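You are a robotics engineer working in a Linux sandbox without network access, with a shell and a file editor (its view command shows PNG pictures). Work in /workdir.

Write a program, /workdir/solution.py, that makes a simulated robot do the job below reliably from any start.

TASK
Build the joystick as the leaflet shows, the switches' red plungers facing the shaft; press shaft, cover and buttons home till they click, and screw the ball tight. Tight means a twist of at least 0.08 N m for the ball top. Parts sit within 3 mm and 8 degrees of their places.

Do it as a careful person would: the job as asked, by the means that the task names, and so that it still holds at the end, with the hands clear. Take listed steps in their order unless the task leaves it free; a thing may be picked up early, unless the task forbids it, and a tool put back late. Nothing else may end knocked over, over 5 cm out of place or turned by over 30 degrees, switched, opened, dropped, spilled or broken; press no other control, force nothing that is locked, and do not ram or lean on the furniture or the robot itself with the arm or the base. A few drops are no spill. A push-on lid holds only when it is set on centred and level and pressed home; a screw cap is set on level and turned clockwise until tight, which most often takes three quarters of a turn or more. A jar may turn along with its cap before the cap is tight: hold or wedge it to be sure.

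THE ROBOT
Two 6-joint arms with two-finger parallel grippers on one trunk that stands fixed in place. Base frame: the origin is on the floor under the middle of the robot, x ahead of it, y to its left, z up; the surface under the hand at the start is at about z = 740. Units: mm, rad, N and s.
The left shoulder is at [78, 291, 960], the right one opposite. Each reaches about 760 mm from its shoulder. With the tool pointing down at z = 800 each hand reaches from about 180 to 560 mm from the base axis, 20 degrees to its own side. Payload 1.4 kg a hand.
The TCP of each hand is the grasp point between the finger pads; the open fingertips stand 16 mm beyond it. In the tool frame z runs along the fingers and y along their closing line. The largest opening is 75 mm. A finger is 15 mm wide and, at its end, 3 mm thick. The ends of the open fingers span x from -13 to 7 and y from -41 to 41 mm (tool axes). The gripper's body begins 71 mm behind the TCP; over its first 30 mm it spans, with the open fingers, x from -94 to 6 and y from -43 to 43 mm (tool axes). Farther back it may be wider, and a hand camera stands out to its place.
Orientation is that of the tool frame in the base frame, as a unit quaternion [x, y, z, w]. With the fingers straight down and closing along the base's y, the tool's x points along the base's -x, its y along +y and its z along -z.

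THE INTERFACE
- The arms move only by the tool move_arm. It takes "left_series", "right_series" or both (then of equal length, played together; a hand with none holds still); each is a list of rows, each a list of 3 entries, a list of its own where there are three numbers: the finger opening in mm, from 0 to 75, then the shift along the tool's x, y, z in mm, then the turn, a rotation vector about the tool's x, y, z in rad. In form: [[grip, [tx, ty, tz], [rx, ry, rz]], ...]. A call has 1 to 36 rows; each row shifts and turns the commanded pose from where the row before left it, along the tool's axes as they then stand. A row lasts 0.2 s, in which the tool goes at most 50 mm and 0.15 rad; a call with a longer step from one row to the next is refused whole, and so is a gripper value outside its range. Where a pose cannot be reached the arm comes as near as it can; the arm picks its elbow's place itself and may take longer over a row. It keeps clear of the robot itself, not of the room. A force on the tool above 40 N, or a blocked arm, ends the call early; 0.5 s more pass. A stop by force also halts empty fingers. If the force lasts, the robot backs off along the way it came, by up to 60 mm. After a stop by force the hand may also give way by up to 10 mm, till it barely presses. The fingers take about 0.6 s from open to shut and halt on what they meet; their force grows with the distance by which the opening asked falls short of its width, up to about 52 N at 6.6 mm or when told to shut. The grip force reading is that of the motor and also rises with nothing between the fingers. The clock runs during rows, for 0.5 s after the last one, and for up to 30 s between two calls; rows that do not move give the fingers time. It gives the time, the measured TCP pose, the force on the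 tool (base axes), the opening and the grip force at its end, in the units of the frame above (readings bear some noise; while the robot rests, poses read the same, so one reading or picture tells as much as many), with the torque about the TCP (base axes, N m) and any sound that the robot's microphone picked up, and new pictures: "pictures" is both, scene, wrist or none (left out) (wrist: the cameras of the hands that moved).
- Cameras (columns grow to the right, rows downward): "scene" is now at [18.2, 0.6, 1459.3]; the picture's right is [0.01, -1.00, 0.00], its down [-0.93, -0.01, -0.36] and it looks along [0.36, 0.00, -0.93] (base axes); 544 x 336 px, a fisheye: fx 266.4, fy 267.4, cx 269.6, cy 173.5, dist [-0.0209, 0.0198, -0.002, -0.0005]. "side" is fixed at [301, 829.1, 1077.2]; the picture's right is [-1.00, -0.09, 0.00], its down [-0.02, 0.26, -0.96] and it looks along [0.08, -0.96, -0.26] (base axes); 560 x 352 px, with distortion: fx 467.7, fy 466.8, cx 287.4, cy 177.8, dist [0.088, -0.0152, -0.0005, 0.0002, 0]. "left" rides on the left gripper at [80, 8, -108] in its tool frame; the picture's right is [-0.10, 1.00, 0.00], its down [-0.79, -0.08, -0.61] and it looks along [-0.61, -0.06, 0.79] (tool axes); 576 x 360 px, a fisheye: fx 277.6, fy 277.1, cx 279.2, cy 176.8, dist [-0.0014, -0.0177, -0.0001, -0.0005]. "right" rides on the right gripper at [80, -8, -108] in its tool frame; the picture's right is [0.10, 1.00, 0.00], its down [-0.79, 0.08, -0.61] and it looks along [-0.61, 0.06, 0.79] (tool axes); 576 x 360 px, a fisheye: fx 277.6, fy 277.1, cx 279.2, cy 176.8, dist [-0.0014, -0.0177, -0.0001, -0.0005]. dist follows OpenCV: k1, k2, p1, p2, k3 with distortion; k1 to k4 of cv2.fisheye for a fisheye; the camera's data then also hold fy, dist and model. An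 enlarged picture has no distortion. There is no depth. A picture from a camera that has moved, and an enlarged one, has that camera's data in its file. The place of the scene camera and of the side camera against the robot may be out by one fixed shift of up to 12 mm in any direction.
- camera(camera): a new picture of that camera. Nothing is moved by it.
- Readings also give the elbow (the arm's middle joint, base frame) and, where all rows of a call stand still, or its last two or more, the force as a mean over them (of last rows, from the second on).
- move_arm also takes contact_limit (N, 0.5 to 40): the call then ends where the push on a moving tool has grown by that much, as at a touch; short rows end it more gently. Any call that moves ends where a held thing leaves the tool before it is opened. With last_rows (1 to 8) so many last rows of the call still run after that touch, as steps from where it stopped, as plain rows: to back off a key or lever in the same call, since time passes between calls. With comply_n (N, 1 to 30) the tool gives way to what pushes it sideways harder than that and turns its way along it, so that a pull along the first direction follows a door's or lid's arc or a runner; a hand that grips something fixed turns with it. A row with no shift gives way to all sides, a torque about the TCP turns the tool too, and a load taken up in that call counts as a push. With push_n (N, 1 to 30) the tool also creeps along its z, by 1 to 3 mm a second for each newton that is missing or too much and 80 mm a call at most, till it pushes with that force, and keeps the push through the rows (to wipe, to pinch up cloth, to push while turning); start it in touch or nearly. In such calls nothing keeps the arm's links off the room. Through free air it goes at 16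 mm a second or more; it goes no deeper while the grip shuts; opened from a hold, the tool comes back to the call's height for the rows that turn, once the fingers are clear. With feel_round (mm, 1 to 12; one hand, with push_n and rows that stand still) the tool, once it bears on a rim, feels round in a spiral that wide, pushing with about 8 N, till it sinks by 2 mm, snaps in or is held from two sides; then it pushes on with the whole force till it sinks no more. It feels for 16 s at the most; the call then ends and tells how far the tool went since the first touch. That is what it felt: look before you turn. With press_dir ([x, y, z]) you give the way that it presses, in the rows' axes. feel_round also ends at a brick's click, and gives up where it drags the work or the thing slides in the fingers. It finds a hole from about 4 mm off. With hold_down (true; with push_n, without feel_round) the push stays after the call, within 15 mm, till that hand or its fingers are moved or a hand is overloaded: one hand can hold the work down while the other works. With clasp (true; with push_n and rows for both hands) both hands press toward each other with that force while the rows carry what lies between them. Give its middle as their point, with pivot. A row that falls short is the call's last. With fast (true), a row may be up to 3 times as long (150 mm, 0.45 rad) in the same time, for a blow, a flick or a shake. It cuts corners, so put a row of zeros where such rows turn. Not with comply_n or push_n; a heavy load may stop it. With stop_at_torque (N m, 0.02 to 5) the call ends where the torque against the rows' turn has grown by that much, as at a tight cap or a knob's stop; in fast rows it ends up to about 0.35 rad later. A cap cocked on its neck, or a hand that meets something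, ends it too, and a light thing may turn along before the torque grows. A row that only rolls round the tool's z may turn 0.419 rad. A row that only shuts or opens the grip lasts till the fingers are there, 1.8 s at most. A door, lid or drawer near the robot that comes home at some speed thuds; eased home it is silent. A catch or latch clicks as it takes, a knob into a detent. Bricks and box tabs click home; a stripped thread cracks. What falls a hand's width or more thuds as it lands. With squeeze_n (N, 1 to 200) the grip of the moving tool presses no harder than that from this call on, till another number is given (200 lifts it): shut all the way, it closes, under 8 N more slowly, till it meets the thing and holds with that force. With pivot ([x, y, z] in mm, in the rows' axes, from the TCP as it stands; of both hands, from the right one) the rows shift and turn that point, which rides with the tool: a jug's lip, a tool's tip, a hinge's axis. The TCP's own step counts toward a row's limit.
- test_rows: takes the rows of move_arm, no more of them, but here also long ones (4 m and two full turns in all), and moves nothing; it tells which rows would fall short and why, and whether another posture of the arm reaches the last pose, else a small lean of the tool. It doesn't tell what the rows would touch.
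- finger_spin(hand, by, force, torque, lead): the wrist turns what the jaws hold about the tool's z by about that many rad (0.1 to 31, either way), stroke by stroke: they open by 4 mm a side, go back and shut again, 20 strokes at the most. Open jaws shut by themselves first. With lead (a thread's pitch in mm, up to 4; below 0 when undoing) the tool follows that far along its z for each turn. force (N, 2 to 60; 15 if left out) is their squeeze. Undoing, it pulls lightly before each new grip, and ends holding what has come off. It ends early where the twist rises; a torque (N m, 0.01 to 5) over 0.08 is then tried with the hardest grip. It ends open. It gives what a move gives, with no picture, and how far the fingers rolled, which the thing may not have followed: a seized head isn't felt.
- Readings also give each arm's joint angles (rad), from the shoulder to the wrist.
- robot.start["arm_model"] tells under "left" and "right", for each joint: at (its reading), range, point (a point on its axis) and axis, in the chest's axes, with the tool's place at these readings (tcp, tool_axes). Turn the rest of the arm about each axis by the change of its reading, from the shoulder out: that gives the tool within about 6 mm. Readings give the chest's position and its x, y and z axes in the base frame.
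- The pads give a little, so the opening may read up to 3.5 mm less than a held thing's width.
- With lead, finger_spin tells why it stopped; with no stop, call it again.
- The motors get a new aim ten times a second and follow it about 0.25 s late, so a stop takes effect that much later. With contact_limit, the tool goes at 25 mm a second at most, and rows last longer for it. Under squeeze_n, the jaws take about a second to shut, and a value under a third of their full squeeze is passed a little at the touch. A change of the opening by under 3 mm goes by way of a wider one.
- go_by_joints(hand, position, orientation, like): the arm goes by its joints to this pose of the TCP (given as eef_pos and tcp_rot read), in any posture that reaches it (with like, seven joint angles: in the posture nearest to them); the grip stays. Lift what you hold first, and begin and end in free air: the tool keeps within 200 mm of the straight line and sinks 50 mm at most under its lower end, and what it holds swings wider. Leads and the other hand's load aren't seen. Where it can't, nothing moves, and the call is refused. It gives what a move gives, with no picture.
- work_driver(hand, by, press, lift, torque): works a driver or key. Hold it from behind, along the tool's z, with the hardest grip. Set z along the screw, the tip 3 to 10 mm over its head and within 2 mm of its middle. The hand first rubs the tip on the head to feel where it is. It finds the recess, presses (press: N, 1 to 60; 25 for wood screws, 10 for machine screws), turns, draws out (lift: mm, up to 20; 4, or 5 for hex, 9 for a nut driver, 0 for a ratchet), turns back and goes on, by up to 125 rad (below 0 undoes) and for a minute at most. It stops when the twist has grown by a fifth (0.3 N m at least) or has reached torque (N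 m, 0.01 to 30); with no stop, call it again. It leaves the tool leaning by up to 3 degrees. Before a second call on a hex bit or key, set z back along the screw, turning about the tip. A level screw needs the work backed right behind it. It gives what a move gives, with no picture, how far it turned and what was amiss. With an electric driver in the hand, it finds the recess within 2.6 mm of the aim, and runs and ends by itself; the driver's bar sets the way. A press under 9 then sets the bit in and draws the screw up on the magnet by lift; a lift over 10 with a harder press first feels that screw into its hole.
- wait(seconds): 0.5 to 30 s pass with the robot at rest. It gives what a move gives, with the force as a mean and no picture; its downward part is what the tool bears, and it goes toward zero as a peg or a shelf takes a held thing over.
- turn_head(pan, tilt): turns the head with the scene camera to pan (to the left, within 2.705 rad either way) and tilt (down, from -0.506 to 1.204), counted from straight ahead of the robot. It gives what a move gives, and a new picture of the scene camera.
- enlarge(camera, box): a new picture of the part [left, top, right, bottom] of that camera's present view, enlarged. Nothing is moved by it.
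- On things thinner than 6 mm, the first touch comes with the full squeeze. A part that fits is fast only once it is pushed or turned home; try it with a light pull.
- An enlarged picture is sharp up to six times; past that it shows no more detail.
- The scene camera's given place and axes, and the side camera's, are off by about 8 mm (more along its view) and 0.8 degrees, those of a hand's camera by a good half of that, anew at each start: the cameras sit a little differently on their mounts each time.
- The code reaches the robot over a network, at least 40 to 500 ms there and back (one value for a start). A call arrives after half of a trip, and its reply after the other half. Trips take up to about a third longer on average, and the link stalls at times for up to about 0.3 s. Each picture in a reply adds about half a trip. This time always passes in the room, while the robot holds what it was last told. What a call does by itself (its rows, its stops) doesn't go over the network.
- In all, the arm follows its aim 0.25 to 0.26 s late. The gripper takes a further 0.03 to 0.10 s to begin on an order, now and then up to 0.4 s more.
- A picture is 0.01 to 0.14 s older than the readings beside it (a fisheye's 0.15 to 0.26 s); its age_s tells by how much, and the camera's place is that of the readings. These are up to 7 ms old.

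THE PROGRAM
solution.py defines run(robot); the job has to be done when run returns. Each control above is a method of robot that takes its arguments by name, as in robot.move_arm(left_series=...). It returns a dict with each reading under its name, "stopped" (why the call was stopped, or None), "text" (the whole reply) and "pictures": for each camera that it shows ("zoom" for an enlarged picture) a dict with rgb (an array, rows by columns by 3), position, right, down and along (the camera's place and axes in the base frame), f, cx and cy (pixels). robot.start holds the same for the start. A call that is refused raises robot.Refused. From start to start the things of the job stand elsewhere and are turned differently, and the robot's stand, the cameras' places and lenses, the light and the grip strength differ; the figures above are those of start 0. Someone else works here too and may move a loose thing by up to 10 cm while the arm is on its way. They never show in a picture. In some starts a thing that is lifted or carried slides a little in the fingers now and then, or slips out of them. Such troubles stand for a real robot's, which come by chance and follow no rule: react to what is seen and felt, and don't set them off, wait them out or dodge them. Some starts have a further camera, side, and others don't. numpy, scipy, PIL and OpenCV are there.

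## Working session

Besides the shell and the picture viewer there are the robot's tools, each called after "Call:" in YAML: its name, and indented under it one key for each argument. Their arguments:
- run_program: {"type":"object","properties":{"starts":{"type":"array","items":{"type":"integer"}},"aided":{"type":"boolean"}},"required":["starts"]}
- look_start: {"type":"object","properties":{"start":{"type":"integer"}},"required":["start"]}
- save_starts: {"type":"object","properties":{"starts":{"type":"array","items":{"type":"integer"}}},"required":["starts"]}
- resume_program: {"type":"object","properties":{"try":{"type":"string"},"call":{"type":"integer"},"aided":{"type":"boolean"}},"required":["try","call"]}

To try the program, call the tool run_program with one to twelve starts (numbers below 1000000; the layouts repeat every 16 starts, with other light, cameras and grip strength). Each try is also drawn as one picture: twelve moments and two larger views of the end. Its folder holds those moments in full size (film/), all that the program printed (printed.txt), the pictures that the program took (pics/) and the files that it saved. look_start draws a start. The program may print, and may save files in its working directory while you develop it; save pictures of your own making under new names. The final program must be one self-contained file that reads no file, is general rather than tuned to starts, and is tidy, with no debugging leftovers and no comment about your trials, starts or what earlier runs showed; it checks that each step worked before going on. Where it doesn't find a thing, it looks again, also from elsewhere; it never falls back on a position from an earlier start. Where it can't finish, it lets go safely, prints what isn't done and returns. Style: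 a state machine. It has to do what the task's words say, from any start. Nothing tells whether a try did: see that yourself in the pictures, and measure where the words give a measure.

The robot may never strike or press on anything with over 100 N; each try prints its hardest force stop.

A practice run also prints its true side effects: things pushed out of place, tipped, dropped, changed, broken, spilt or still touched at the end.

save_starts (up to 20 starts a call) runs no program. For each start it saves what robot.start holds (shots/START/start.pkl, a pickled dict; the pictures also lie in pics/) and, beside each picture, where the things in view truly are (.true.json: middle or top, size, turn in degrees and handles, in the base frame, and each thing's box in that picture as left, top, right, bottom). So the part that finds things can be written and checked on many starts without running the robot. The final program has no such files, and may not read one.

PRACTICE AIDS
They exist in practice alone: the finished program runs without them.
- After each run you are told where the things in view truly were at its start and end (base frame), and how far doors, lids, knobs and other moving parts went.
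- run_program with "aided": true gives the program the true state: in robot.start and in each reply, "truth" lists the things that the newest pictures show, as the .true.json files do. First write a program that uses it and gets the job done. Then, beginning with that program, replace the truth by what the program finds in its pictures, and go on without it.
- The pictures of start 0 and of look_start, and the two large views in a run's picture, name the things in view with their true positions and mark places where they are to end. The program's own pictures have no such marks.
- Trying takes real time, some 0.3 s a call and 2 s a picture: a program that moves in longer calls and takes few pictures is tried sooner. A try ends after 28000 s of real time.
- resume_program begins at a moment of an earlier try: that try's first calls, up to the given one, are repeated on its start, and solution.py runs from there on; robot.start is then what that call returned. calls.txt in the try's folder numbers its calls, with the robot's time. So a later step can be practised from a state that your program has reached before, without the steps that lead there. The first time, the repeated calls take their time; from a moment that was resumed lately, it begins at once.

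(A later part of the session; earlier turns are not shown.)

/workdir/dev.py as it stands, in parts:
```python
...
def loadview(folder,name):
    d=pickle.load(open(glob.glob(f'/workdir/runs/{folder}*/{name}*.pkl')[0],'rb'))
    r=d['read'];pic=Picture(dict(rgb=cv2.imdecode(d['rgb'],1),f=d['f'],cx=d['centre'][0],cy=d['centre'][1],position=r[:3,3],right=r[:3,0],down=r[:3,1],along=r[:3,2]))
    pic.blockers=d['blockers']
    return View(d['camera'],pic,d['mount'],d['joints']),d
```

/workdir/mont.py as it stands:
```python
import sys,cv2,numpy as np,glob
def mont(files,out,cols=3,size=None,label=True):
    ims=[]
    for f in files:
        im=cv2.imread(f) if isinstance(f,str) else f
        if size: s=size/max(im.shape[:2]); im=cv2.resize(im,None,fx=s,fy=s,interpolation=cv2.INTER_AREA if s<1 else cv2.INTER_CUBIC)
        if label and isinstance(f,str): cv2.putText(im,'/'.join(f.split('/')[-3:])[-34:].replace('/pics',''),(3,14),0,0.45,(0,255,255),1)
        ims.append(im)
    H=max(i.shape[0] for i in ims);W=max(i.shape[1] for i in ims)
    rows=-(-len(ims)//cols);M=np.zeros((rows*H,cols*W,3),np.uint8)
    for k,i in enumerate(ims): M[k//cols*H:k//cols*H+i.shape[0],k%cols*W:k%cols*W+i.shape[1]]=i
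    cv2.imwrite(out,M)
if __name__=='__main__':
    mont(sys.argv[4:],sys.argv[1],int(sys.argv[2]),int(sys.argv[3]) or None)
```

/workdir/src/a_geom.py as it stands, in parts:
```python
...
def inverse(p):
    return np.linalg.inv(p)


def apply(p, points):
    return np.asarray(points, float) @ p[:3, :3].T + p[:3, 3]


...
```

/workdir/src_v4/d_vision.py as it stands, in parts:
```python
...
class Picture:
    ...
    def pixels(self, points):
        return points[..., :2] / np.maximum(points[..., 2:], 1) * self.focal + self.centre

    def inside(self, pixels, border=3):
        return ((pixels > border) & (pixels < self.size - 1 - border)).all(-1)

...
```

Call:
run_program:
  starts: [113,114,116,118]
  aided: true

```text
start 113: the program crashed; ended at 360 s after 264 calls; force stops 0; side effects: js ball is still touched; picture: runs/041_start113/film.png
truly, at the start (base frame, mm): joystick base middle [365.0, 106.0, 756.0], turned 95.0 degrees; micro switch middle [481.0, 120.0, 745.0], turned -99.0 degrees; micro switch middle [277.0, -183.0, 745.0], turned 161.0 degrees; micro switch middle [224.0, 42.0, 745.0], turned 11.0 degrees; micro switch middle [421.0, -18.0, 745.0], turned -95.0 degrees; actuator ring middle [358.0, -162.0, 746.0], turned -29.0 degrees; dust sleeve middle [475.0, -62.0, 756.0], turned -105.0 degrees; steel shaft middle [367.0, -1.0, 791.0], turned -94.0 degrees; joystick cover middle [499.0, 247.0, 764.0], turned -6.0 degrees; fire button middle [234.0, 172.0, 754.0], turned 147.0 degrees; fire button middle [247.0, 238.0, 754.0], turned -52.0 degrees; ball top middle [292.0, 5.0, 757.0], turned 34.0 degrees; parts holder middle [365.0, -28.0, 748.0], turned -94.0 degrees; address label middle [463.0, 435.0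, 815.0], turned -90.0 degrees; label feeder middle [507.0, 435.0, 777.0], turned -90.0 degrees; leaflet middle [710.0, 114.0, 873.0], turned -99.0 degrees
truly, at the end (base frame, mm): joystick base middle [365.0, 106.0, 756.0], turned 95.0 degrees; micro switch middle [475.0, 125.0, 752.0], turned 157.0 degrees; micro switch middle [328.0, 112.0, 772.0], turned 103.0 degrees; micro switch middle [351.0, 128.0, 769.0], turned 5.0 degrees; micro switch middle [422.0, -77.0, 745.0], turned -95.0 degrees; actuator ring middle [475.0, -31.0, 746.0], turned 142.0 degrees; dust sleeve middle [408.0, -25.0, 756.0], turned -45.0 degrees; steel shaft middle [381.0, 63.0, 759.0], turned -143.0 degrees; joystick cover middle [499.0, 247.0, 764.0], turned -6.0 degrees; fire button middle [377.0, 32.0, 756.0], turned -89.0 degrees; fire button middle [277.0, 222.0, 754.0], turned -49.0 degrees; ball top middle [290.0, 9.0, 767.0], turned 34.0 degrees; parts holder middle [365.0, -28.0, 748.0], turned -94.0 degrees; leaflet middle [710.0, 114.0, 873.0], turned -99.0 degrees; gear bridge middle [388.0, -790.0, 745.0], turned -88.0 degrees
truly, parts that move: brown mailer right inner wall turns from 90 (shut) to 0 (open) degrees: 0 at the start, 0 to 0 on the way, 0 at the end; brown mailer right wall top turns from 90 (shut) to 0 (open) degrees: 0 at the start, 0 to 0 on the way, 0 at the end; brown mailer right front ear turns from 90 (shut) to 0 (open) degrees: -0 at the start, -0 to -0 on the way, -0 at the end
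der 0.84 398 [-0.  -1.5  2.2 -0.2  0.4 -0.3]
140 see holder 0.9 396 [0.6 0.4 1.4 0.  0.1 0.1]
141 down [-0.8  0.   0.7 -0.1 -0.  -0.2] [-0.8  3.6 -1.8  0.5  1.3  0.6]
142 grip 9.1 9.8
151 drop shaft True [348.9 101.6 785.3]
   ! 155 camera taken
  -> [('steel shaft', [381.0, 62.0, 759.0], -144.0, 110)]
166 see ring 0.92 176 [-2.  -2.7 -2.4 -0.   0.   0.4]
169 see ring 0.9 176 [ 0.4 -0.8 -0.6 -0.1  0.   0. ]
171 down [ 0.   0.  -0.5 -0.  -0.1  0.2] [ 0.4  2.9 -1.6 -0.7 -0.3 -0.6]
172 grip 21.6 23
178 drop ring False [388.5 -46.  841.5]
   ! 180 camera taken
  -> [('actuator ring', [475.0, -31.0, 746.0], 142.0, 180)]
190 see button 0.78 169 [-2.6 -0.1 -1.9  0.4  0.4 -0.1]
193 see button 0.77 172 [-0.1 -0.4 -0.9  0.1  0.1 -0. ]
195 down [ 0.   0.8  0.2  0.2  0.1 -0.1] [-1.8  2.9 -0.2 -1.5  0.4  1.9]
196 grip 27.3 29
202 drop button 1 False [279.2 217.7 822.8]
   ! 206 camera taken
  -> [('fire button', [277.0, 222.0, 754.0], -49.0, 0)]
212 see button 0.81 171 [-0.8 -1.5 -0.6  0.2  0.1 -0.1]
215 see button 0.78 176 [ 0.3  0.1 -0.1  0.1  0.1  0. ]
217 down [-0.6 -0.7 -0.4 -0.1 -0.   0.1] [ 0.2  2.7 -1.  -1.2  0.7 -0.5]
218 grip 27.6 29
   ! 222 move_arm heard: thud
224 drop button 2 False [328.5 110.3 870. ]
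   ! 225 camera taken
  -> [('fire button', [377.0, 32.0, 756.0], -89.0, 65)]
233 see sleeve 0.88 342 [ 2.8 -7.6 -1.5 -0.4  0.1  0.3]
235 see sleeve 0.92 342 [ 1.2 -2.2  0.5 -0.1  0.   0.1]
236 down [ 1.6  0.6  1.6  0.1 -0.4 -0.1] [ 0.3  4.3 -1.5  0.8 -0.6 -0.3]
237 down [ 0.1 -0.  -2.3 -0.   0.1 -0.1] [ 0.3  2.7 -1.3  1.8 -0.6  0. ]
238 down [-1.2 -0.  -2.7 -0.2  0.3  0. ] [-0.   0.8 -1.1  1.8 -0.4  0.4]
239 grip 15.5 17
   ! 243 move_arm heard: thud
245 drop sleeve False [403.3 -31.5 827.4]
   ! 247 camera taken
  -> [('dust sleeve', [408.0, -25.0, 756.0], -45.0, 0)]
257 see ball 0.99 107 [1.1 0.7 0.4 0.  0.  0. ]
260 see ball 0.95 107 [ 0.1 -0.   1.  -0.   0.   0. ]
262 down [ 0.8 -0.7  0.8 -0.1 -0.3 -0.2] [ 0.7  3.6  0.2 -0.1 -0.3  0.8]
263 grip 33.2 34
Traceback (most recent call last):
  File "solution.py", line 2406, in run
    hi=[i for i in range(len(path)-1)];i=max(hi,key=lambda i:norm(path[i+1]-path[i]))
                                         ~~~^^^^^^^^^^^^^^^^^^^^^^^^^^^^^^^^^^^^^^^^^
ValueError: max() iterable argument is empty

start 114: the program crashed; ended at 295 s after 218 calls; force stops 0; side effects: js sleeve is still touched; picture: runs/041_start114/film.png
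truly, at the start (base frame, mm): joystick base middle [479.0, -220.0, 756.0], turned 90.0 degrees; micro switch middle [362.0, -40.0, 745.0], turned -104.0 degrees; micro switch middle [223.0, -58.0, 745.0], turned -155.0 degrees; micro switch middle [351.0, 87.0, 745.0], turned 84.0 degrees; micro switch middle [330.0, 202.0, 745.0], turned 92.0 degrees; actuator ring middle [310.0, -114.0, 746.0], turned 132.0 degrees; dust sleeve middle [290.0, -39.0, 756.0], turned 152.0 degrees; steel shaft middle [436.0, -68.0, 791.0], turned -104.0 degrees; joystick cover middle [461.0, 221.0, 764.0], turned -107.0 degrees; fire button middle [547.0, 27.0, 754.0], turned 169.0 degrees; fire button middle [397.0, 69.0, 754.0], turned -102.0 degrees; ball top middle [459.0, 95.0, 757.0], turned -162.0 degrees; address label middle [463.0, 435.0, 815.0], turned -90.0 degrees; brown mailer right inner wall middle [324.0, 556.0, 741.0], turned to 0.0 degrees (shut 90.0, open 0.0); brown mailer right wall top middle [324.0, 585.0, 741.0], turned to 0.0 degrees (shut 90.0, open 0.0); label feeder middle [507.0, 435.0, 777.0], turned -90.0 degrees
truly, at the end (base frame, mm): joystick base middle [479.0, -220.0, 756.0], turned 90.0 degrees; micro switch middle [485.0, -220.0, 778.0], turned -90.0 degrees; micro switch middle [341.0, -93.0, 745.0], turned -164.0 degrees; micro switch middle [489.0, -104.0, 745.0], turned 59.0 degrees; micro switch middle [468.0, -221.0, 769.0], turned 93.0 degrees; actuator ring middle [385.0, -146.0, 746.0], turned 123.0 degrees; dust sleeve middle [287.0, -41.0, 767.0], turned 152.0 degrees; steel shaft middle [412.0, -238.0, 757.0], turned 49.0 degrees; joystick cover middle [461.0, 221.0, 764.0], turned -107.0 degrees; fire button middle [571.0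, 40.0, 753.0], turned 47.0 degrees; fire button middle [437.0, 68.0, 754.0], turned -137.0 degrees; ball top middle [460.0, 95.0, 757.0], turned -160.0 degrees; parts holder middle [430.0, -94.0, 748.0], turned -103.0 degrees; brown mailer right inner wall middle [324.0, 556.0, 741.0], turned to 0.0 degrees (shut 90.0, open 0.0); address label middle [463.0, 435.0, 815.0], turned -90.0 degrees; brown mailer right wall top middle [324.0, 585.0, 741.0], turned to 0.0 degrees (shut 90.0, open 0.0)
truly, parts that move: brown mailer right inner wall turns from 90 (shut) to 0 (open) degrees: 0 at the start, 0 to 0 on the way, 0 at the end; brown mailer right wall top turns from 90 (shut) to 0 (open) degrees: 0 at the start, 0 to 0 on the way, 0 at the end; brown mailer right front ear turns from 90 (shut) to 0 (open) degrees: -0 at the start, -0 to -0 on the way, -0 at the end
 1.6  2.   0.  -0.  -0.3  0.1] [-3.  -6.8  5.5  1.1  4.5 -1.1]
119 grip 32.9 33.8
125 drop switch 4 False [328.8 -99.8 822.8]
   ! 127 camera taken
  -> [('micro switch', [341.0, -93.0, 745.0], -164.0, 0)]
131 see holder 0.91 392 [ 4.7 -0.9 -0.9  0.1 -0.3 -0.1]
133 see holder 0.91 369 [-0.1  0.7 -0.1 -0.1 -0.1 -0. ]
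134 down [-1.  -1.2 -0.6  0.1  0.1 -0. ] [-1.7 -1.7 -1.4  3.3  2.1 -0.9]
135 grip 9.0 9.8
143 drop shaft True [ 450.9 -225.2  793.2]
   ! 145 camera taken
  -> [('steel shaft', [412.0, -238.0, 757.0], 49.0, 108)]
155 see ring 0.93 175 [-1.   0.2 -0.   0.1 -0.1  0. ]
158 see ring 0.89 175 [-0.5  0.2 -0.4  0.1 -0.   0. ]
160 down [0.8 0.4 0.4 0.1 0.2 0. ] [ 0.1 -1.8 -0.4  1.8  0.2 -1.3]
161 grip 21.2 23
167 drop ring False [ 373.6 -151.3  812.9]
   ! 169 camera taken
  -> [('actuator ring', [385.0, -146.0, 746.0], 123.0, 0)]
173 see button 0.73 186 [ 0.5  2.5 -1.4 -0.1  0.1 -0. ]
175 see button 0.66 187 [ 0.4  0.5 -0.9  0.1  0.   0. ]
176 down [-0.  -0.8  2.3  0.1 -0.1 -0. ] [ 0.1  4.7 -4.6  1.8  0.2 -0.3]
177 down [ 1.7  1.2  1.5  0.1 -0.1 -0.2] [ 0.4  3.4 -0.3 -0.4  0.3  0.2]
178 down [-1.4 -0.8 -3.6 -0.3  0.3 -0.1] [ 0.2  1.1 -0.3 -0.5  0.1  0.8]
179 grip 27.5 29
185 drop button 1 False [448.6 -31.1 803.3]
   ! 187 camera taken
  -> [('fire button', [437.0, 68.0, 754.0], -137.0, 81)]
191 see button 0.87 197 [ 4.   1.9 -1.1  0.1 -0.2 -0. ]
193 see button 0.84 199 [ 0.1 -0.3 -0.4  0.1 -0.1 -0. ]
194 down [ 0.4 -0.6  2.2  0.  -0.2 -0. ] [-0.   4.1 -2.2 -0.8  0.3  0.8]
195 down [ 0.7  1.6  0.6  0.2 -0.1  0.1] [-0.3  3.2 -0.1 -1.2 -0.3  1. ]
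196 down [-0.7 -0.5 -2.6 -0.1  0.3  0.1] [-0.2  1.6  0.4 -1.6 -1.   0.7]
197 grip 27.6 29
203 drop button 2 False [542.  -30.1 784.7]
   ! 205 camera taken
  -> [('fire button', [506.0, -22.0, 753.0], 51.0, 178)]
211 see sleeve 0.86 347 [-0.8  1.5 -0.8  0.2 -0.   0. ]
214 see sleeve 0.87 344 [-0.1 -0.7 -0.4  0.1  0.  -0. ]
216 down [ 0.7  0.7  0.1  0.1 -0.2 -0.1] [ 1.1  1.3  0.9 -0.9 -0.4  0.6]
217 grip 16.0 17
Traceback (most recent call last):
  File "solution.py", line 2406, in run
    hi=[i for i in range(len(path)-1)];i=max(hi,key=lambda i:norm(path[i+1]-path[i]))
                                         ~~~^^^^^^^^^^^^^^^^^^^^^^^^^^^^^^^^^^^^^^^^^
ValueError: max() iterable argument is empty

start 116: the program ran to its end; ended at 387 s after 282 calls; force stops 0; side effects: none; picture: runs/041_start116/film.png
truly, at the start (base frame, mm): joystick base middle [486.0, -50.0, 756.0], turned 88.0 degrees; micro switch middle [383.0, -155.0, 745.0], turned 88.0 degrees; micro switch middle [283.0, -279.0, 745.0], turned 158.0 degrees; micro switch middle [546.0, 59.0, 745.0], turned 8.0 degrees; micro switch middle [301.0, -136.0, 745.0], turned 167.0 degrees; actuator ring middle [348.0, 2.0, 746.0], turned -52.0 degrees; dust sleeve middle [428.0, -226.0, 756.0], turned 88.0 degrees; steel shaft middle [505.0, -171.0, 791.0], turned -102.0 degrees; joystick cover middle [452.0, 144.0, 764.0], turned -87.0 degrees; fire button middle [367.0, -60.0, 754.0], turned -123.0 degrees; fire button middle [353.0, 191.0, 754.0], turned -94.0 degrees; ball top middle [291.0, 90.0, 757.0], turned 48.0 degrees; parts holder middle [499.0, -198.0, 748.0], turned -102.0 degrees; address label middle [513.0, 335.0, 815.0], turned -90.0 degrees; label feeder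 middle [557.0, 335.0, 777.0], turned -90.0 degrees
truly, at the end (base frame, mm): joystick base middle [486.0, -50.0, 756.0], turned 88.0 degrees; micro switch middle [474.0, -27.0, 769.0], turned -2.0 degrees; micro switch middle [447.0, -46.0, 769.0], turned 89.0 degrees; micro switch middle [406.0, -9.0, 745.0], turned -59.0 degrees; micro switch middle [489.0, -61.0, 772.0], turned -83.0 degrees; actuator ring middle [371.0, -27.0, 751.0], turned -53.0 degrees; dust sleeve middle [448.0, -187.0, 756.0], turned 131.0 degrees; steel shaft middle [484.0, -59.0, 802.0], turned -93.0 degrees; joystick cover middle [452.0, 144.0, 764.0], turned -87.0 degrees; fire button middle [232.0, -26.0, 754.0], turned -50.0 degrees; fire button middle [344.0, 93.0, 754.0], turned -38.0 degrees; ball top middle [303.0, 73.0, 757.0], turned 52.0 degrees; brown mailer right front ear middle [297.0, 523.0, 741.0], turned to -0.0 degrees (shut 90.0, open 0.0); brown mailer right inner wall middle [374.0, 456.0, 741.0], turned to 0.0 degrees (shut 90.0, open 0.0); brown mailer right wall top middle [374.0, 485.0, 741.0], turned to 0.0 degrees (shut 90.0, open 0.0); brown mailer right outer wall middle [374.0, 515.0, 741.0], turned to -0.0 degrees (shut 90.0, open 0.0)
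truly, parts that move: brown mailer right front ear turns from 90 (shut) to 0 (open) degrees: -0 at the start, -0 to -0 on the way, -0 at the end; brown mailer right inner wall turns from 90 (shut) to 0 (open) degrees: 0 at the start, 0 to 0 on the way, 0 at the end; brown mailer right wall top turns from 90 (shut) to 0 (open) degrees: 0 at the start, 0 to 0 on the way, 0 at the end; brown mailer right outer wall turns from 90 (shut) to 0 (open) degrees: -0 at the start, -0 to -0 on the way, -0 at the end

start 118: the program crashed; ended at 333 s after 220 calls; force stops 0; side effects: js ball is still touched; picture: runs/041_start118/film.png
truly, at the start (base frame, mm): joystick base middle [431.0, -20.0, 756.0], turned -90.0 degrees; micro switch middle [289.0, -136.0, 745.0], turned 0.0 degrees; micro switch middle [447.0, -103.0, 745.0], turned -115.0 degrees; micro switch middle [278.0, -26.0, 745.0], turned 73.0 degrees; micro switch middle [323.0, -247.0, 745.0], turned 172.0 degrees; actuator ring middle [354.0, -188.0, 746.0], turned -7.0 degrees; dust sleeve middle [567.0, -278.0, 756.0], turned 57.0 degrees; steel shaft middle [554.0, -156.0, 791.0], turned -77.0 degrees; joystick cover middle [517.0, 131.0, 764.0], turned -1.0 degrees; fire button middle [370.0, 105.0, 754.0], turned 106.0 degrees; fire button middle [274.0, 149.0, 754.0], turned 106.0 degrees; ball top middle [565.0, -30.0, 757.0], turned -20.0 degrees; address label middle [513.0, 335.0, 815.0], turned -90.0 degrees; label feeder middle [557.0, 335.0, 777.0], turned -90.0 degrees; parts holder middle [560.0, -182.0, 748.0], turned -77.0 degrees; brown mailer right inner wall middle [374.0, 456.0, 741.0], turned to 0.0 degrees (shut 90.0, open 0.0)
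truly, at the end (base frame, mm): joystick base middle [431.0, -20.0, 756.0], turned -90.0 degrees; micro switch middle [336.0, -136.0, 745.0], turned -113.0 degrees; micro switch middle [499.0, -110.0, 745.0], turned -106.0 degrees; micro switch middle [465.0, 55.0, 745.0], turned 26.0 degrees; micro switch middle [347.0, -226.0, 745.0], turned 173.0 degrees; actuator ring middle [390.0, -110.0, 746.0], turned -65.0 degrees; dust sleeve middle [472.0, -149.0, 756.0], turned -176.0 degrees; steel shaft middle [432.0, 40.0, 758.0], turned -126.0 degrees; joystick cover middle [517.0, 131.0, 764.0], turned -1.0 degrees; fire button middle [452.0, 98.0, 754.0], turned 21.0 degrees; fire button middle [360.0, 43.0, 754.0], turned 119.0 degrees; ball top middle [562.0, -32.0, 764.0], turned -20.0 degrees; parts holder middle [560.0, -182.0, 748.0], turned -77.0 degrees; leaflet middle [740.0, 9.0, 873.0], turned -89.0 degrees; brown mailer right front ear middle [297.0, 523.0, 741.0], turned to -0.0 degrees (shut 90.0, open 0.0); brown mailer right inner wall middle [374.0, 456.0, 741.0], turned to 0.0 degrees (shut 90.0, open 0.0)
truly, parts that move: brown mailer right inner wall turns from 90 (shut) to 0 (open) degrees: 0 at the start, 0 to 0 on the way, 0 at the end; brown mailer right front ear turns from 90 (shut) to 0 (open) degrees: -0 at the start, -0 to -0 on the way, -0 at the end; brown mailer right wall top turns from 90 (shut) to 0 (open) degrees: 0 at the start, 0 to 0 on the way, 0 at the end; brown mailer right outer wall turns from 90 (shut) to 0 (open) degrees: -0 at the start, -0 to -0 on the way, -0 at the end
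 down [-1.1 -0.5  0.8 -0.   0.2  0.1] [ 0.5  4.5 -5.5  0.2 -1.2  0.2]
122 grip 8.7 9.8
130 drop shaft True [442.7 -20.9 782.1]
   ! 132 camera taken
  -> [('steel shaft', [432.0, 40.0, 758.0], -126.0, 111)]
137 see ring 0.94 174 [ 0.4 -0.2 -1.2  0.1 -0.1  0. ]
139 see ring 0.91 175 [-0.7  0.8 -1.   0.   0.   0. ]
140 down [ 1.8  1.2  1.1  0.2 -0.4 -0.2] [ 0.3  4.5 -2.8  0.  -1.4  0.7]
141 down [-0.7 -0.4 -0.6 -0.1  0.2  0.2] [ 0.3  3.7 -2.5 -0.8 -1.3 -0.1]
142 grip 22.0 23
148 drop ring False [ 380.4 -103.6  813.3]
   ! 150 camera taken
  -> [('actuator ring', [390.0, -110.0, 746.0], -65.0, 0)]
159 see button 0.81 166 [-4.7 -2.2 -1.5 -0.3  0.4 -0.3]
162 see button 0.78 172 [-0.1 -0.5 -0.1 -0.1 -0.2 -0. ]
164 down [-0.2 -0.  -0.2  0.  -0.1  0. ] [ 0.6  0.8 -0.1  1.   0.3 -0.4]
165 grip 27.7 29
171 drop button 1 False [344.8  71.  823.1]
   ! 173 camera taken
  -> [('fire button', [371.0, 68.0, 754.0], 75.0, 81)]
177 see button 0.85 171 [-1.4 -1.  -0.6 -0.2 -0.  -0.1]
179 see button 0.83 175 [-0.5 -0.8  0.7  0.1 -0.1  0.1]
180 down [ 0.7  0.4  0.9 -0.  -0.1  0.1] [-0.1  2.7 -1.7  1.2 -0.2 -0. ]
181 grip 27.2 29
187 drop button 2 False [370.9  76.  800.1]
   ! 189 camera taken
  -> [('fire button', [360.0, 43.0, 754.0], 119.0, 81)]
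196 see sleeve 0.93 344 [-5.1 -3.2 -3.4 -0.8  0.4  0.7]
198 see sleeve 0.9 343 [-0.9 -1.3 -1.7 -0.2  0.1  0. ]
199 down [-0.1 -0.2  2.2 -0.  -0.1 -0.2] [ 0.5  4.8 -4.6  0.3 -1.7  0.8]
200 down [-0.6 -1.3 -2.2 -0.2  0.3 -0.1] [ 0.9  3.1 -3.6 -0.5 -0.5  1.1]
201 down [-1.7 -0.2 -2.8 -0.1  0.6  0.1] [ 0.9  0.8 -2.4 -2.2  0.1  0.9]
202 grip 15.7 17
208 drop sleeve False [ 462.5 -145.   808.4]
   ! 210 camera taken
  -> [('dust sleeve', [472.0, -149.0, 756.0], -176.0, 0)]
214 see ball 0.93 107 [ 2.   2.2  2.   0.  -0.  -0.2]
216 see ball 0.97 89 [ 0.4 -0.8  1.4  0.  -0.   0. ]
217 down [-2.4 -0.5 -1.4 -0.1  0.2  0.1] [ 0.3  3.2 -5.5  0.8 -0.4  0.4]
218 down [ 1.1  0.1  0.7  0.2 -0.2  0.1] [ 0.8  3.5 -5.4  1.8 -1.3 -0.4]
219 grip 33.3 34
Traceback (most recent call last):
  File "solution.py", line 2406, in run
    hi=[i for i in range(len(path)-1)];i=max(hi,key=lambda i:norm(path[i+1]-path[i]))
                                         ~~~^^^^^^^^^^^^^^^^^^^^^^^^^^^^^^^^^^^^^^^^^
ValueError: max() iterable argument is empty
```

```bash
cd /workdir; grep -h -E " drop |  -> " runs/041*/printed.txt | paste - - | sed -E 's/^ *[0-9]+ drop //' | sort | cut -c1-130; head -8 runs/041_start116/printed.txt | grep "{" | cut -c1-500; python3 mont.py /tmp/m.jpg 5 280 $(for r in runs/041*; do ls $r/v*drop.jpg | head -5; done)
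```

```text
ball False [306.3  76.2 862.9]	  -> [('ball top', [303.0, 73.0, 757.0], 52.0, 0)]
button 1 False [279.2 217.7 822.8]	  -> [('fire button', [277.0, 222.0, 754.0], -49.0, 0)]
button 1 False [344.8  71.  823.1]	  -> [('fire button', [371.0, 68.0, 754.0], 75.0, 81)]
button 1 False [431.3 -31.5 885.3]	  -> [('fire button', [232.0, -26.0, 754.0], -50.0, 178)]
button 1 False [448.6 -31.1 803.3]	  -> [('fire button', [437.0, 68.0, 754.0], -137.0, 81)]
button 2 False [328.5 110.3 870. ]	  -> [('fire button', [377.0, 32.0, 756.0], -89.0, 65)]
button 2 False [370.9  76.  800.1]	  -> [('fire button', [360.0, 43.0, 754.0], 119.0, 81)]
button 2 False [387.3 146.8 838. ]	  -> [('fire button', [344.0, 93.0, 754.0], -38.0, 81)]
button 2 False [542.  -30.1 784.7]	  -> [('fire button', [506.0, -22.0, 753.0], 51.0, 178)]
ring False [ 373.6 -151.3  812.9]	  -> [('actuator ring', [385.0, -146.0, 746.0], 123.0, 0)]
ring False [ 380.4 -103.6  813.3]	  -> [('actuator ring', [390.0, -110.0, 746.0], -65.0, 0)]
ring False [388.1 -14.6 870.4]	  -> [('actuator ring', [372.0, -28.0, 752.0], -53.0, 90)]
ring False [388.5 -46.  841.5]	  -> [('actuator ring', [475.0, -31.0, 746.0], 142.0, 180)]
shaft True [ 450.9 -225.2  793.2]	  -> [('steel shaft', [412.0, -238.0, 757.0], 49.0, 108)]
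shaft True [348.9 101.6 785.3]	  -> [('steel shaft', [381.0, 62.0, 759.0], -144.0, 110)]
shaft True [442.7 -20.9 782.1]	  -> [('steel shaft', [432.0, 40.0, 758.0], -126.0, 111)]
shaft True [468.6 -44.  793.7]	  -> [('steel shaft', [484.0, -59.0, 802.0], -93.0, 23)]
sleeve False [ 452.  -181.3  874.9]	  -> [('dust sleeve', [448.0, -187.0, 756.0], 131.0, 0)]
sleeve False [ 462.5 -145.   808.4]	  -> [('dust sleeve', [472.0, -149.0, 756.0], -176.0, 0)]
sleeve False [403.3 -31.5 827.4]	  -> [('dust sleeve', [408.0, -25.0, 756.0], -45.0, 0)]
switch 1 False [360.6 -75.3 790.9]	  -> [('micro switch', [336.0, -136.0, 745.0], -113.0, 0)]
switch 1 False [470.8 119.7 783.8]	  -> [('micro switch', [475.0, 125.0, 752.0], 157.0, 90)]
switch 1 True [ 474.9 -221.2  796. ]	  -> [('micro switch', [485.0, -220.0, 778.0], -90.0, 0)]
switch 1 True [498.2 -44.7 794.4]	  -> [('micro switch', [489.0, -61.0, 772.0], -83.0, 38)]
switch 2 False [ 342.  -224.3  781.3]	  -> [('micro switch', [347.0, -226.0, 745.0], 173.0, 0)]
switch 2 True [ 447.4 -197.1  793.8]	  -> [('micro switch', [485.0, -220.0, 778.0], -90.0, 0)]
switch 2 True [349.9 125.4 792.2]	  -> [('micro switch', [350.0, 128.0, 769.0], 5.0, 0)]
switch 2 True [471.2 -15.5 793.3]	  -> [('micro switch', [474.0, -27.0, 769.0], -2.0, 0)]
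switch 3 False [456.3 -65.1 794.6]	  -> [('micro switch', [499.0, -110.0, 745.0], -106.0, 180)]
switch 3 True [ 427.5 -230.7  793.3]	  -> [('micro switch', [450.0, -220.0, 772.0], 98.0, 37)]
switch 3 True [325.7 107.8 797.3]	  -> [('micro switch', [328.0, 112.0, 772.0], 103.0, 48)]
switch 3 True [448.4 -41.  793.8]	  -> [('micro switch', [447.0, -46.0, 769.0], 88.0, 0)]
switch 4 False [328.8 -99.8 822.8]	  -> [('micro switch', [341.0, -93.0, 745.0], -164.0, 0)]
switch 4 False [408.9  -1.4 789.8]	  -> [('micro switch', [406.0, -9.0, 745.0], -59.0, 0)]
switch 4 True [440.4  10.2 792.4]	  -> [('micro switch', [457.0, 49.0, 745.0], 58.0, 180)]
{'name': 'micro switch', 'centre': [383.0, -155.0, 745.0], 'size': [34.0, 20.0, 10.0], 'yaw': 88.0, 'tilt': 0, 'foot_top_z': [740.0, 750.0]}
```

View /tmp/m.jpg

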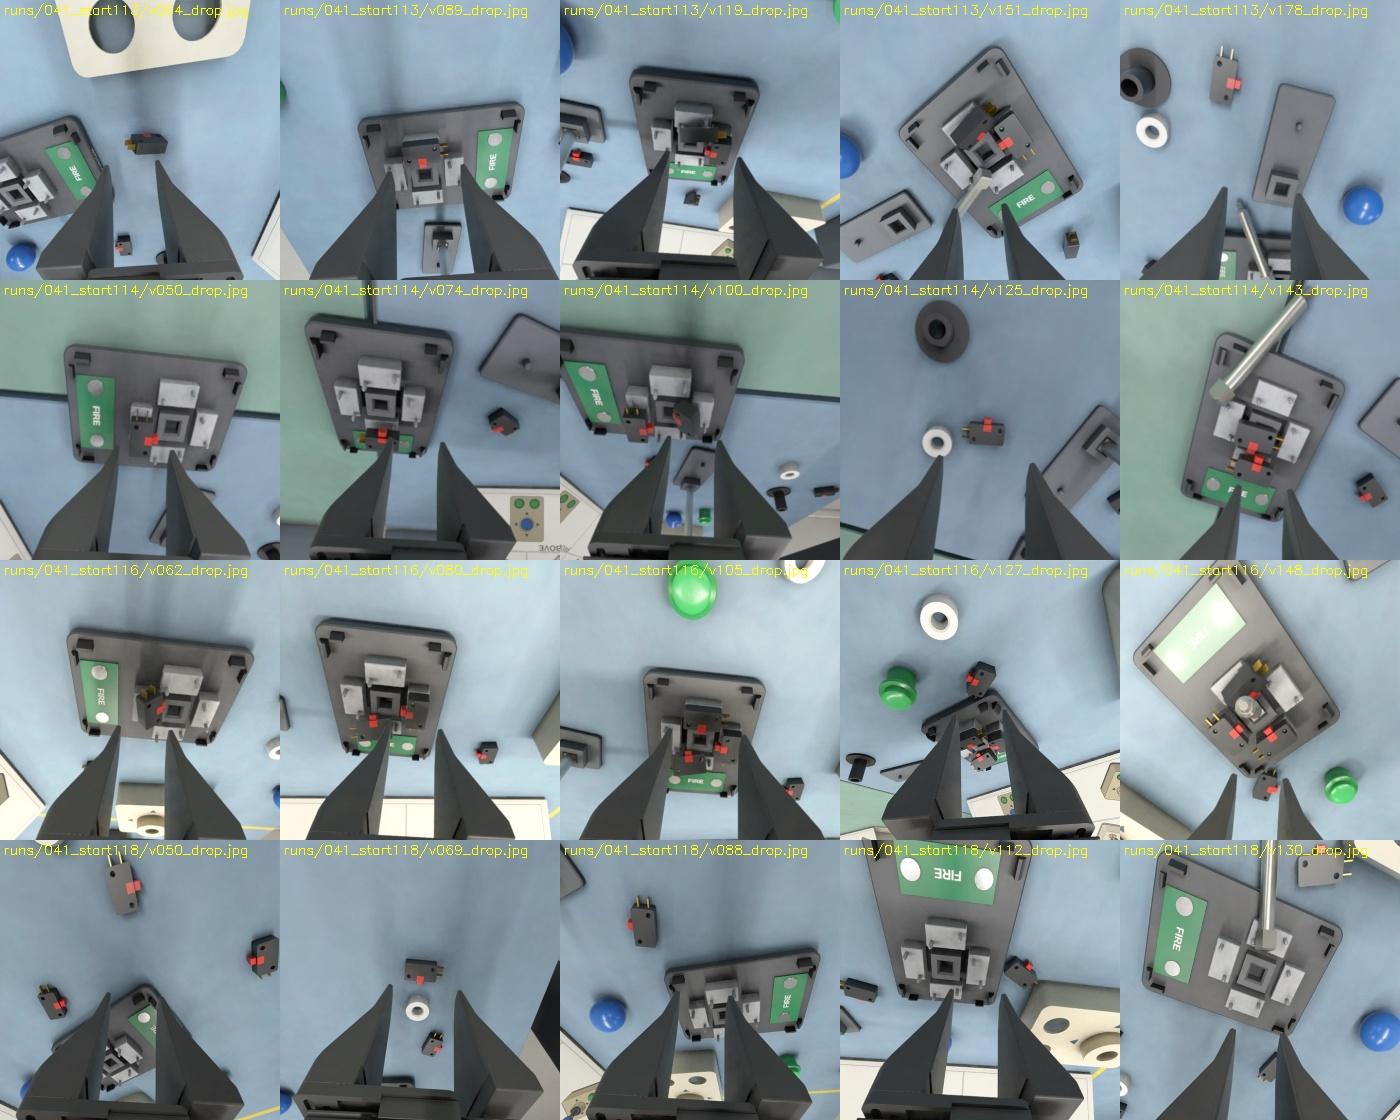

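```bash
cd /workdir
cat > an12.py <<'E'
from dev import *
L=[('113',178,[475,-31,746]),('118',88,[499,-110,745]),('118',112,[457,49,745]),('113',64,[475,125,750]),('116',62,[489,-61,772]),('113',119,[328,112,772])]
import re
for r in ('113','114','116','118'):
    t=open(f'runs/041_start{r}/printed.txt').read()
    for n,name,c in re.findall(r'(\d+) drop (button|ring|ball).*\n(?:   !.*\n)*  -> \[\(.*?, (\[.*?\])',t): L.append((r,int(n),eval(c)))
ims=[]
for r,n,c in L:
    v,d=loadview('041_start'+r,f'v{n:03d}_drop');p=v.picture
    x,y=p.pixels(apply(inverse(p.read),c)).astype(int)
    if not p.inside(np.array([x,y])): continue
    im=np.pad(p.rgb,((130,130),(130,130),(0,0)))[y:y+260,x:x+260,::-1];im=(255*(im/255.)**0.7).astype(np.uint8).copy();cv2.putText(im,f'{r} {n}',(3,14),0,.5,(0,255,255));ims.append(im)
print(p.size,len(ims))
while len(ims)%5: ims.append(ims[0]*0)
cv2.imwrite('/tmp/m.jpg',np.vstack([np.hstack(ims[i:i+5]) for i in range(0,len(ims),5)]))
E
python3 an12.py
```

```text
[576 576] 17
```

View /tmp/m.jpg

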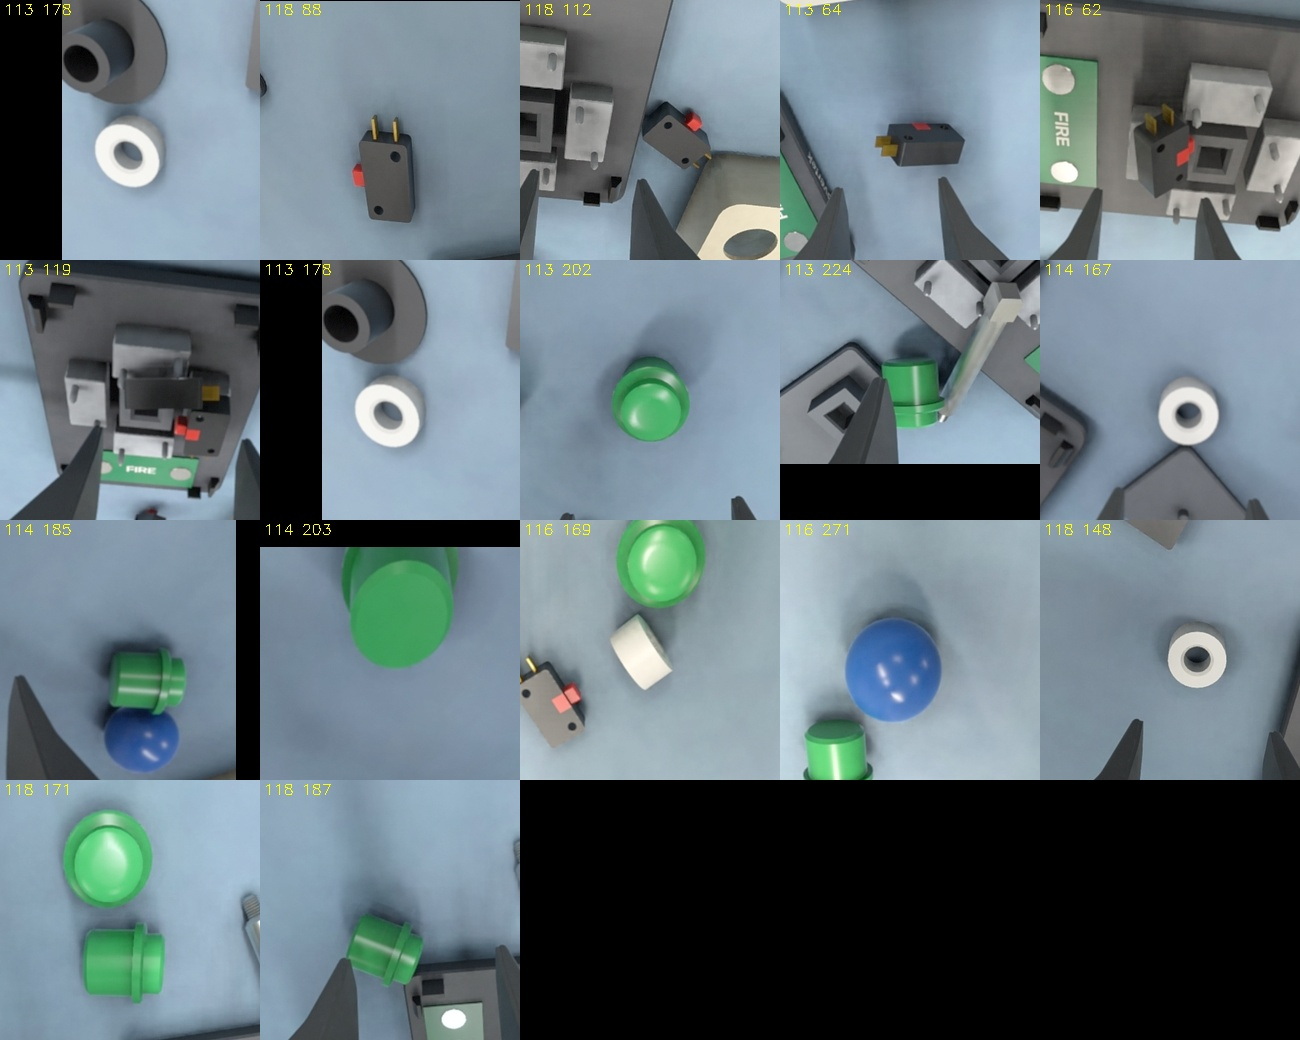

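```bash
cd /workdir; ls; wc -l src/*; cat build.sh final.sh
```

```text
__pycache__
an1.py
an10.py
an11.py
an12.py
an2.py
an3.py
an4.py
an5.py
an6.py
an7.py
an8.py
an9.py
b1.py
b2.py
build.sh
bundle.py
cal1.py
cal2.pkl
cal2.py
cal3.pkl
cal3.py
cal4.py
cal5.py
cal6.pkl
cal6.py
cal7.py
cal8.py
cal9.pkl
cal9.py
dev.py
dev0.py
dump.py
ed.py
exp_a.py
exp_arm.py
final.sh
final_v1.py
go.py
go0.py
head.txt
hooks.py
kin.py
kin0.py
ld1.py
ld2.py
ld3.py
ld4.py
lib0.py
lib1.py
mont.py
pics
pl1.py
pl2.py
pl3.py
pl4.py
rep.sh
runs
shots
solution.py
src
src_v1
src_v2
src_v3
src_v4
start0
sv1.py
sv2.py
sv3.py
sv4.py
sv5.py
sv6.py
t1.py
t2.py
t3.py
tail.txt
   239 src/a_geom.py
   130 src/b_kin.py
   185 src/c_parts.py
   261 src/d_vision.py
   285 src/e_world.py
   302 src/f_plan.py
   256 src/g_arm.py
   105 src/h_eyes.py
   550 src/i_job.py
  2313 total
#!/bin/bash
# usage: build.sh [extra files]
cd /workdir; python3 - "$@" <<'P'
import sys,glob
open('solution.py','w').write('\n\n'.join(open(f).read() for f in sorted(glob.glob('src/[a-z]_*.py'))+sys.argv[1:]))
P
python3 -m py_compile solution.py
#!/bin/bash
cd /workdir; python3 - <<'P'
import glob
parts=[''.join(l for l in open(f) if not l.rstrip().endswith('#D')) for f in sorted(glob.glob('src/[a-z]_*.py'))]
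s=open('head.txt').read()+'\n'+'\n\n'.join(parts+[open('tail.txt').read()])
open('solution.py','w').write(s)
P
python3 -m py_compile solution.py; wc solution.py; awk 'length>100{print FILENAME": "FNR": "length}' solution.py; grep -n "log(\|#D\|DEG\|truth\|checkpoint\|open(" solution.py | grep -v "np.log("
```

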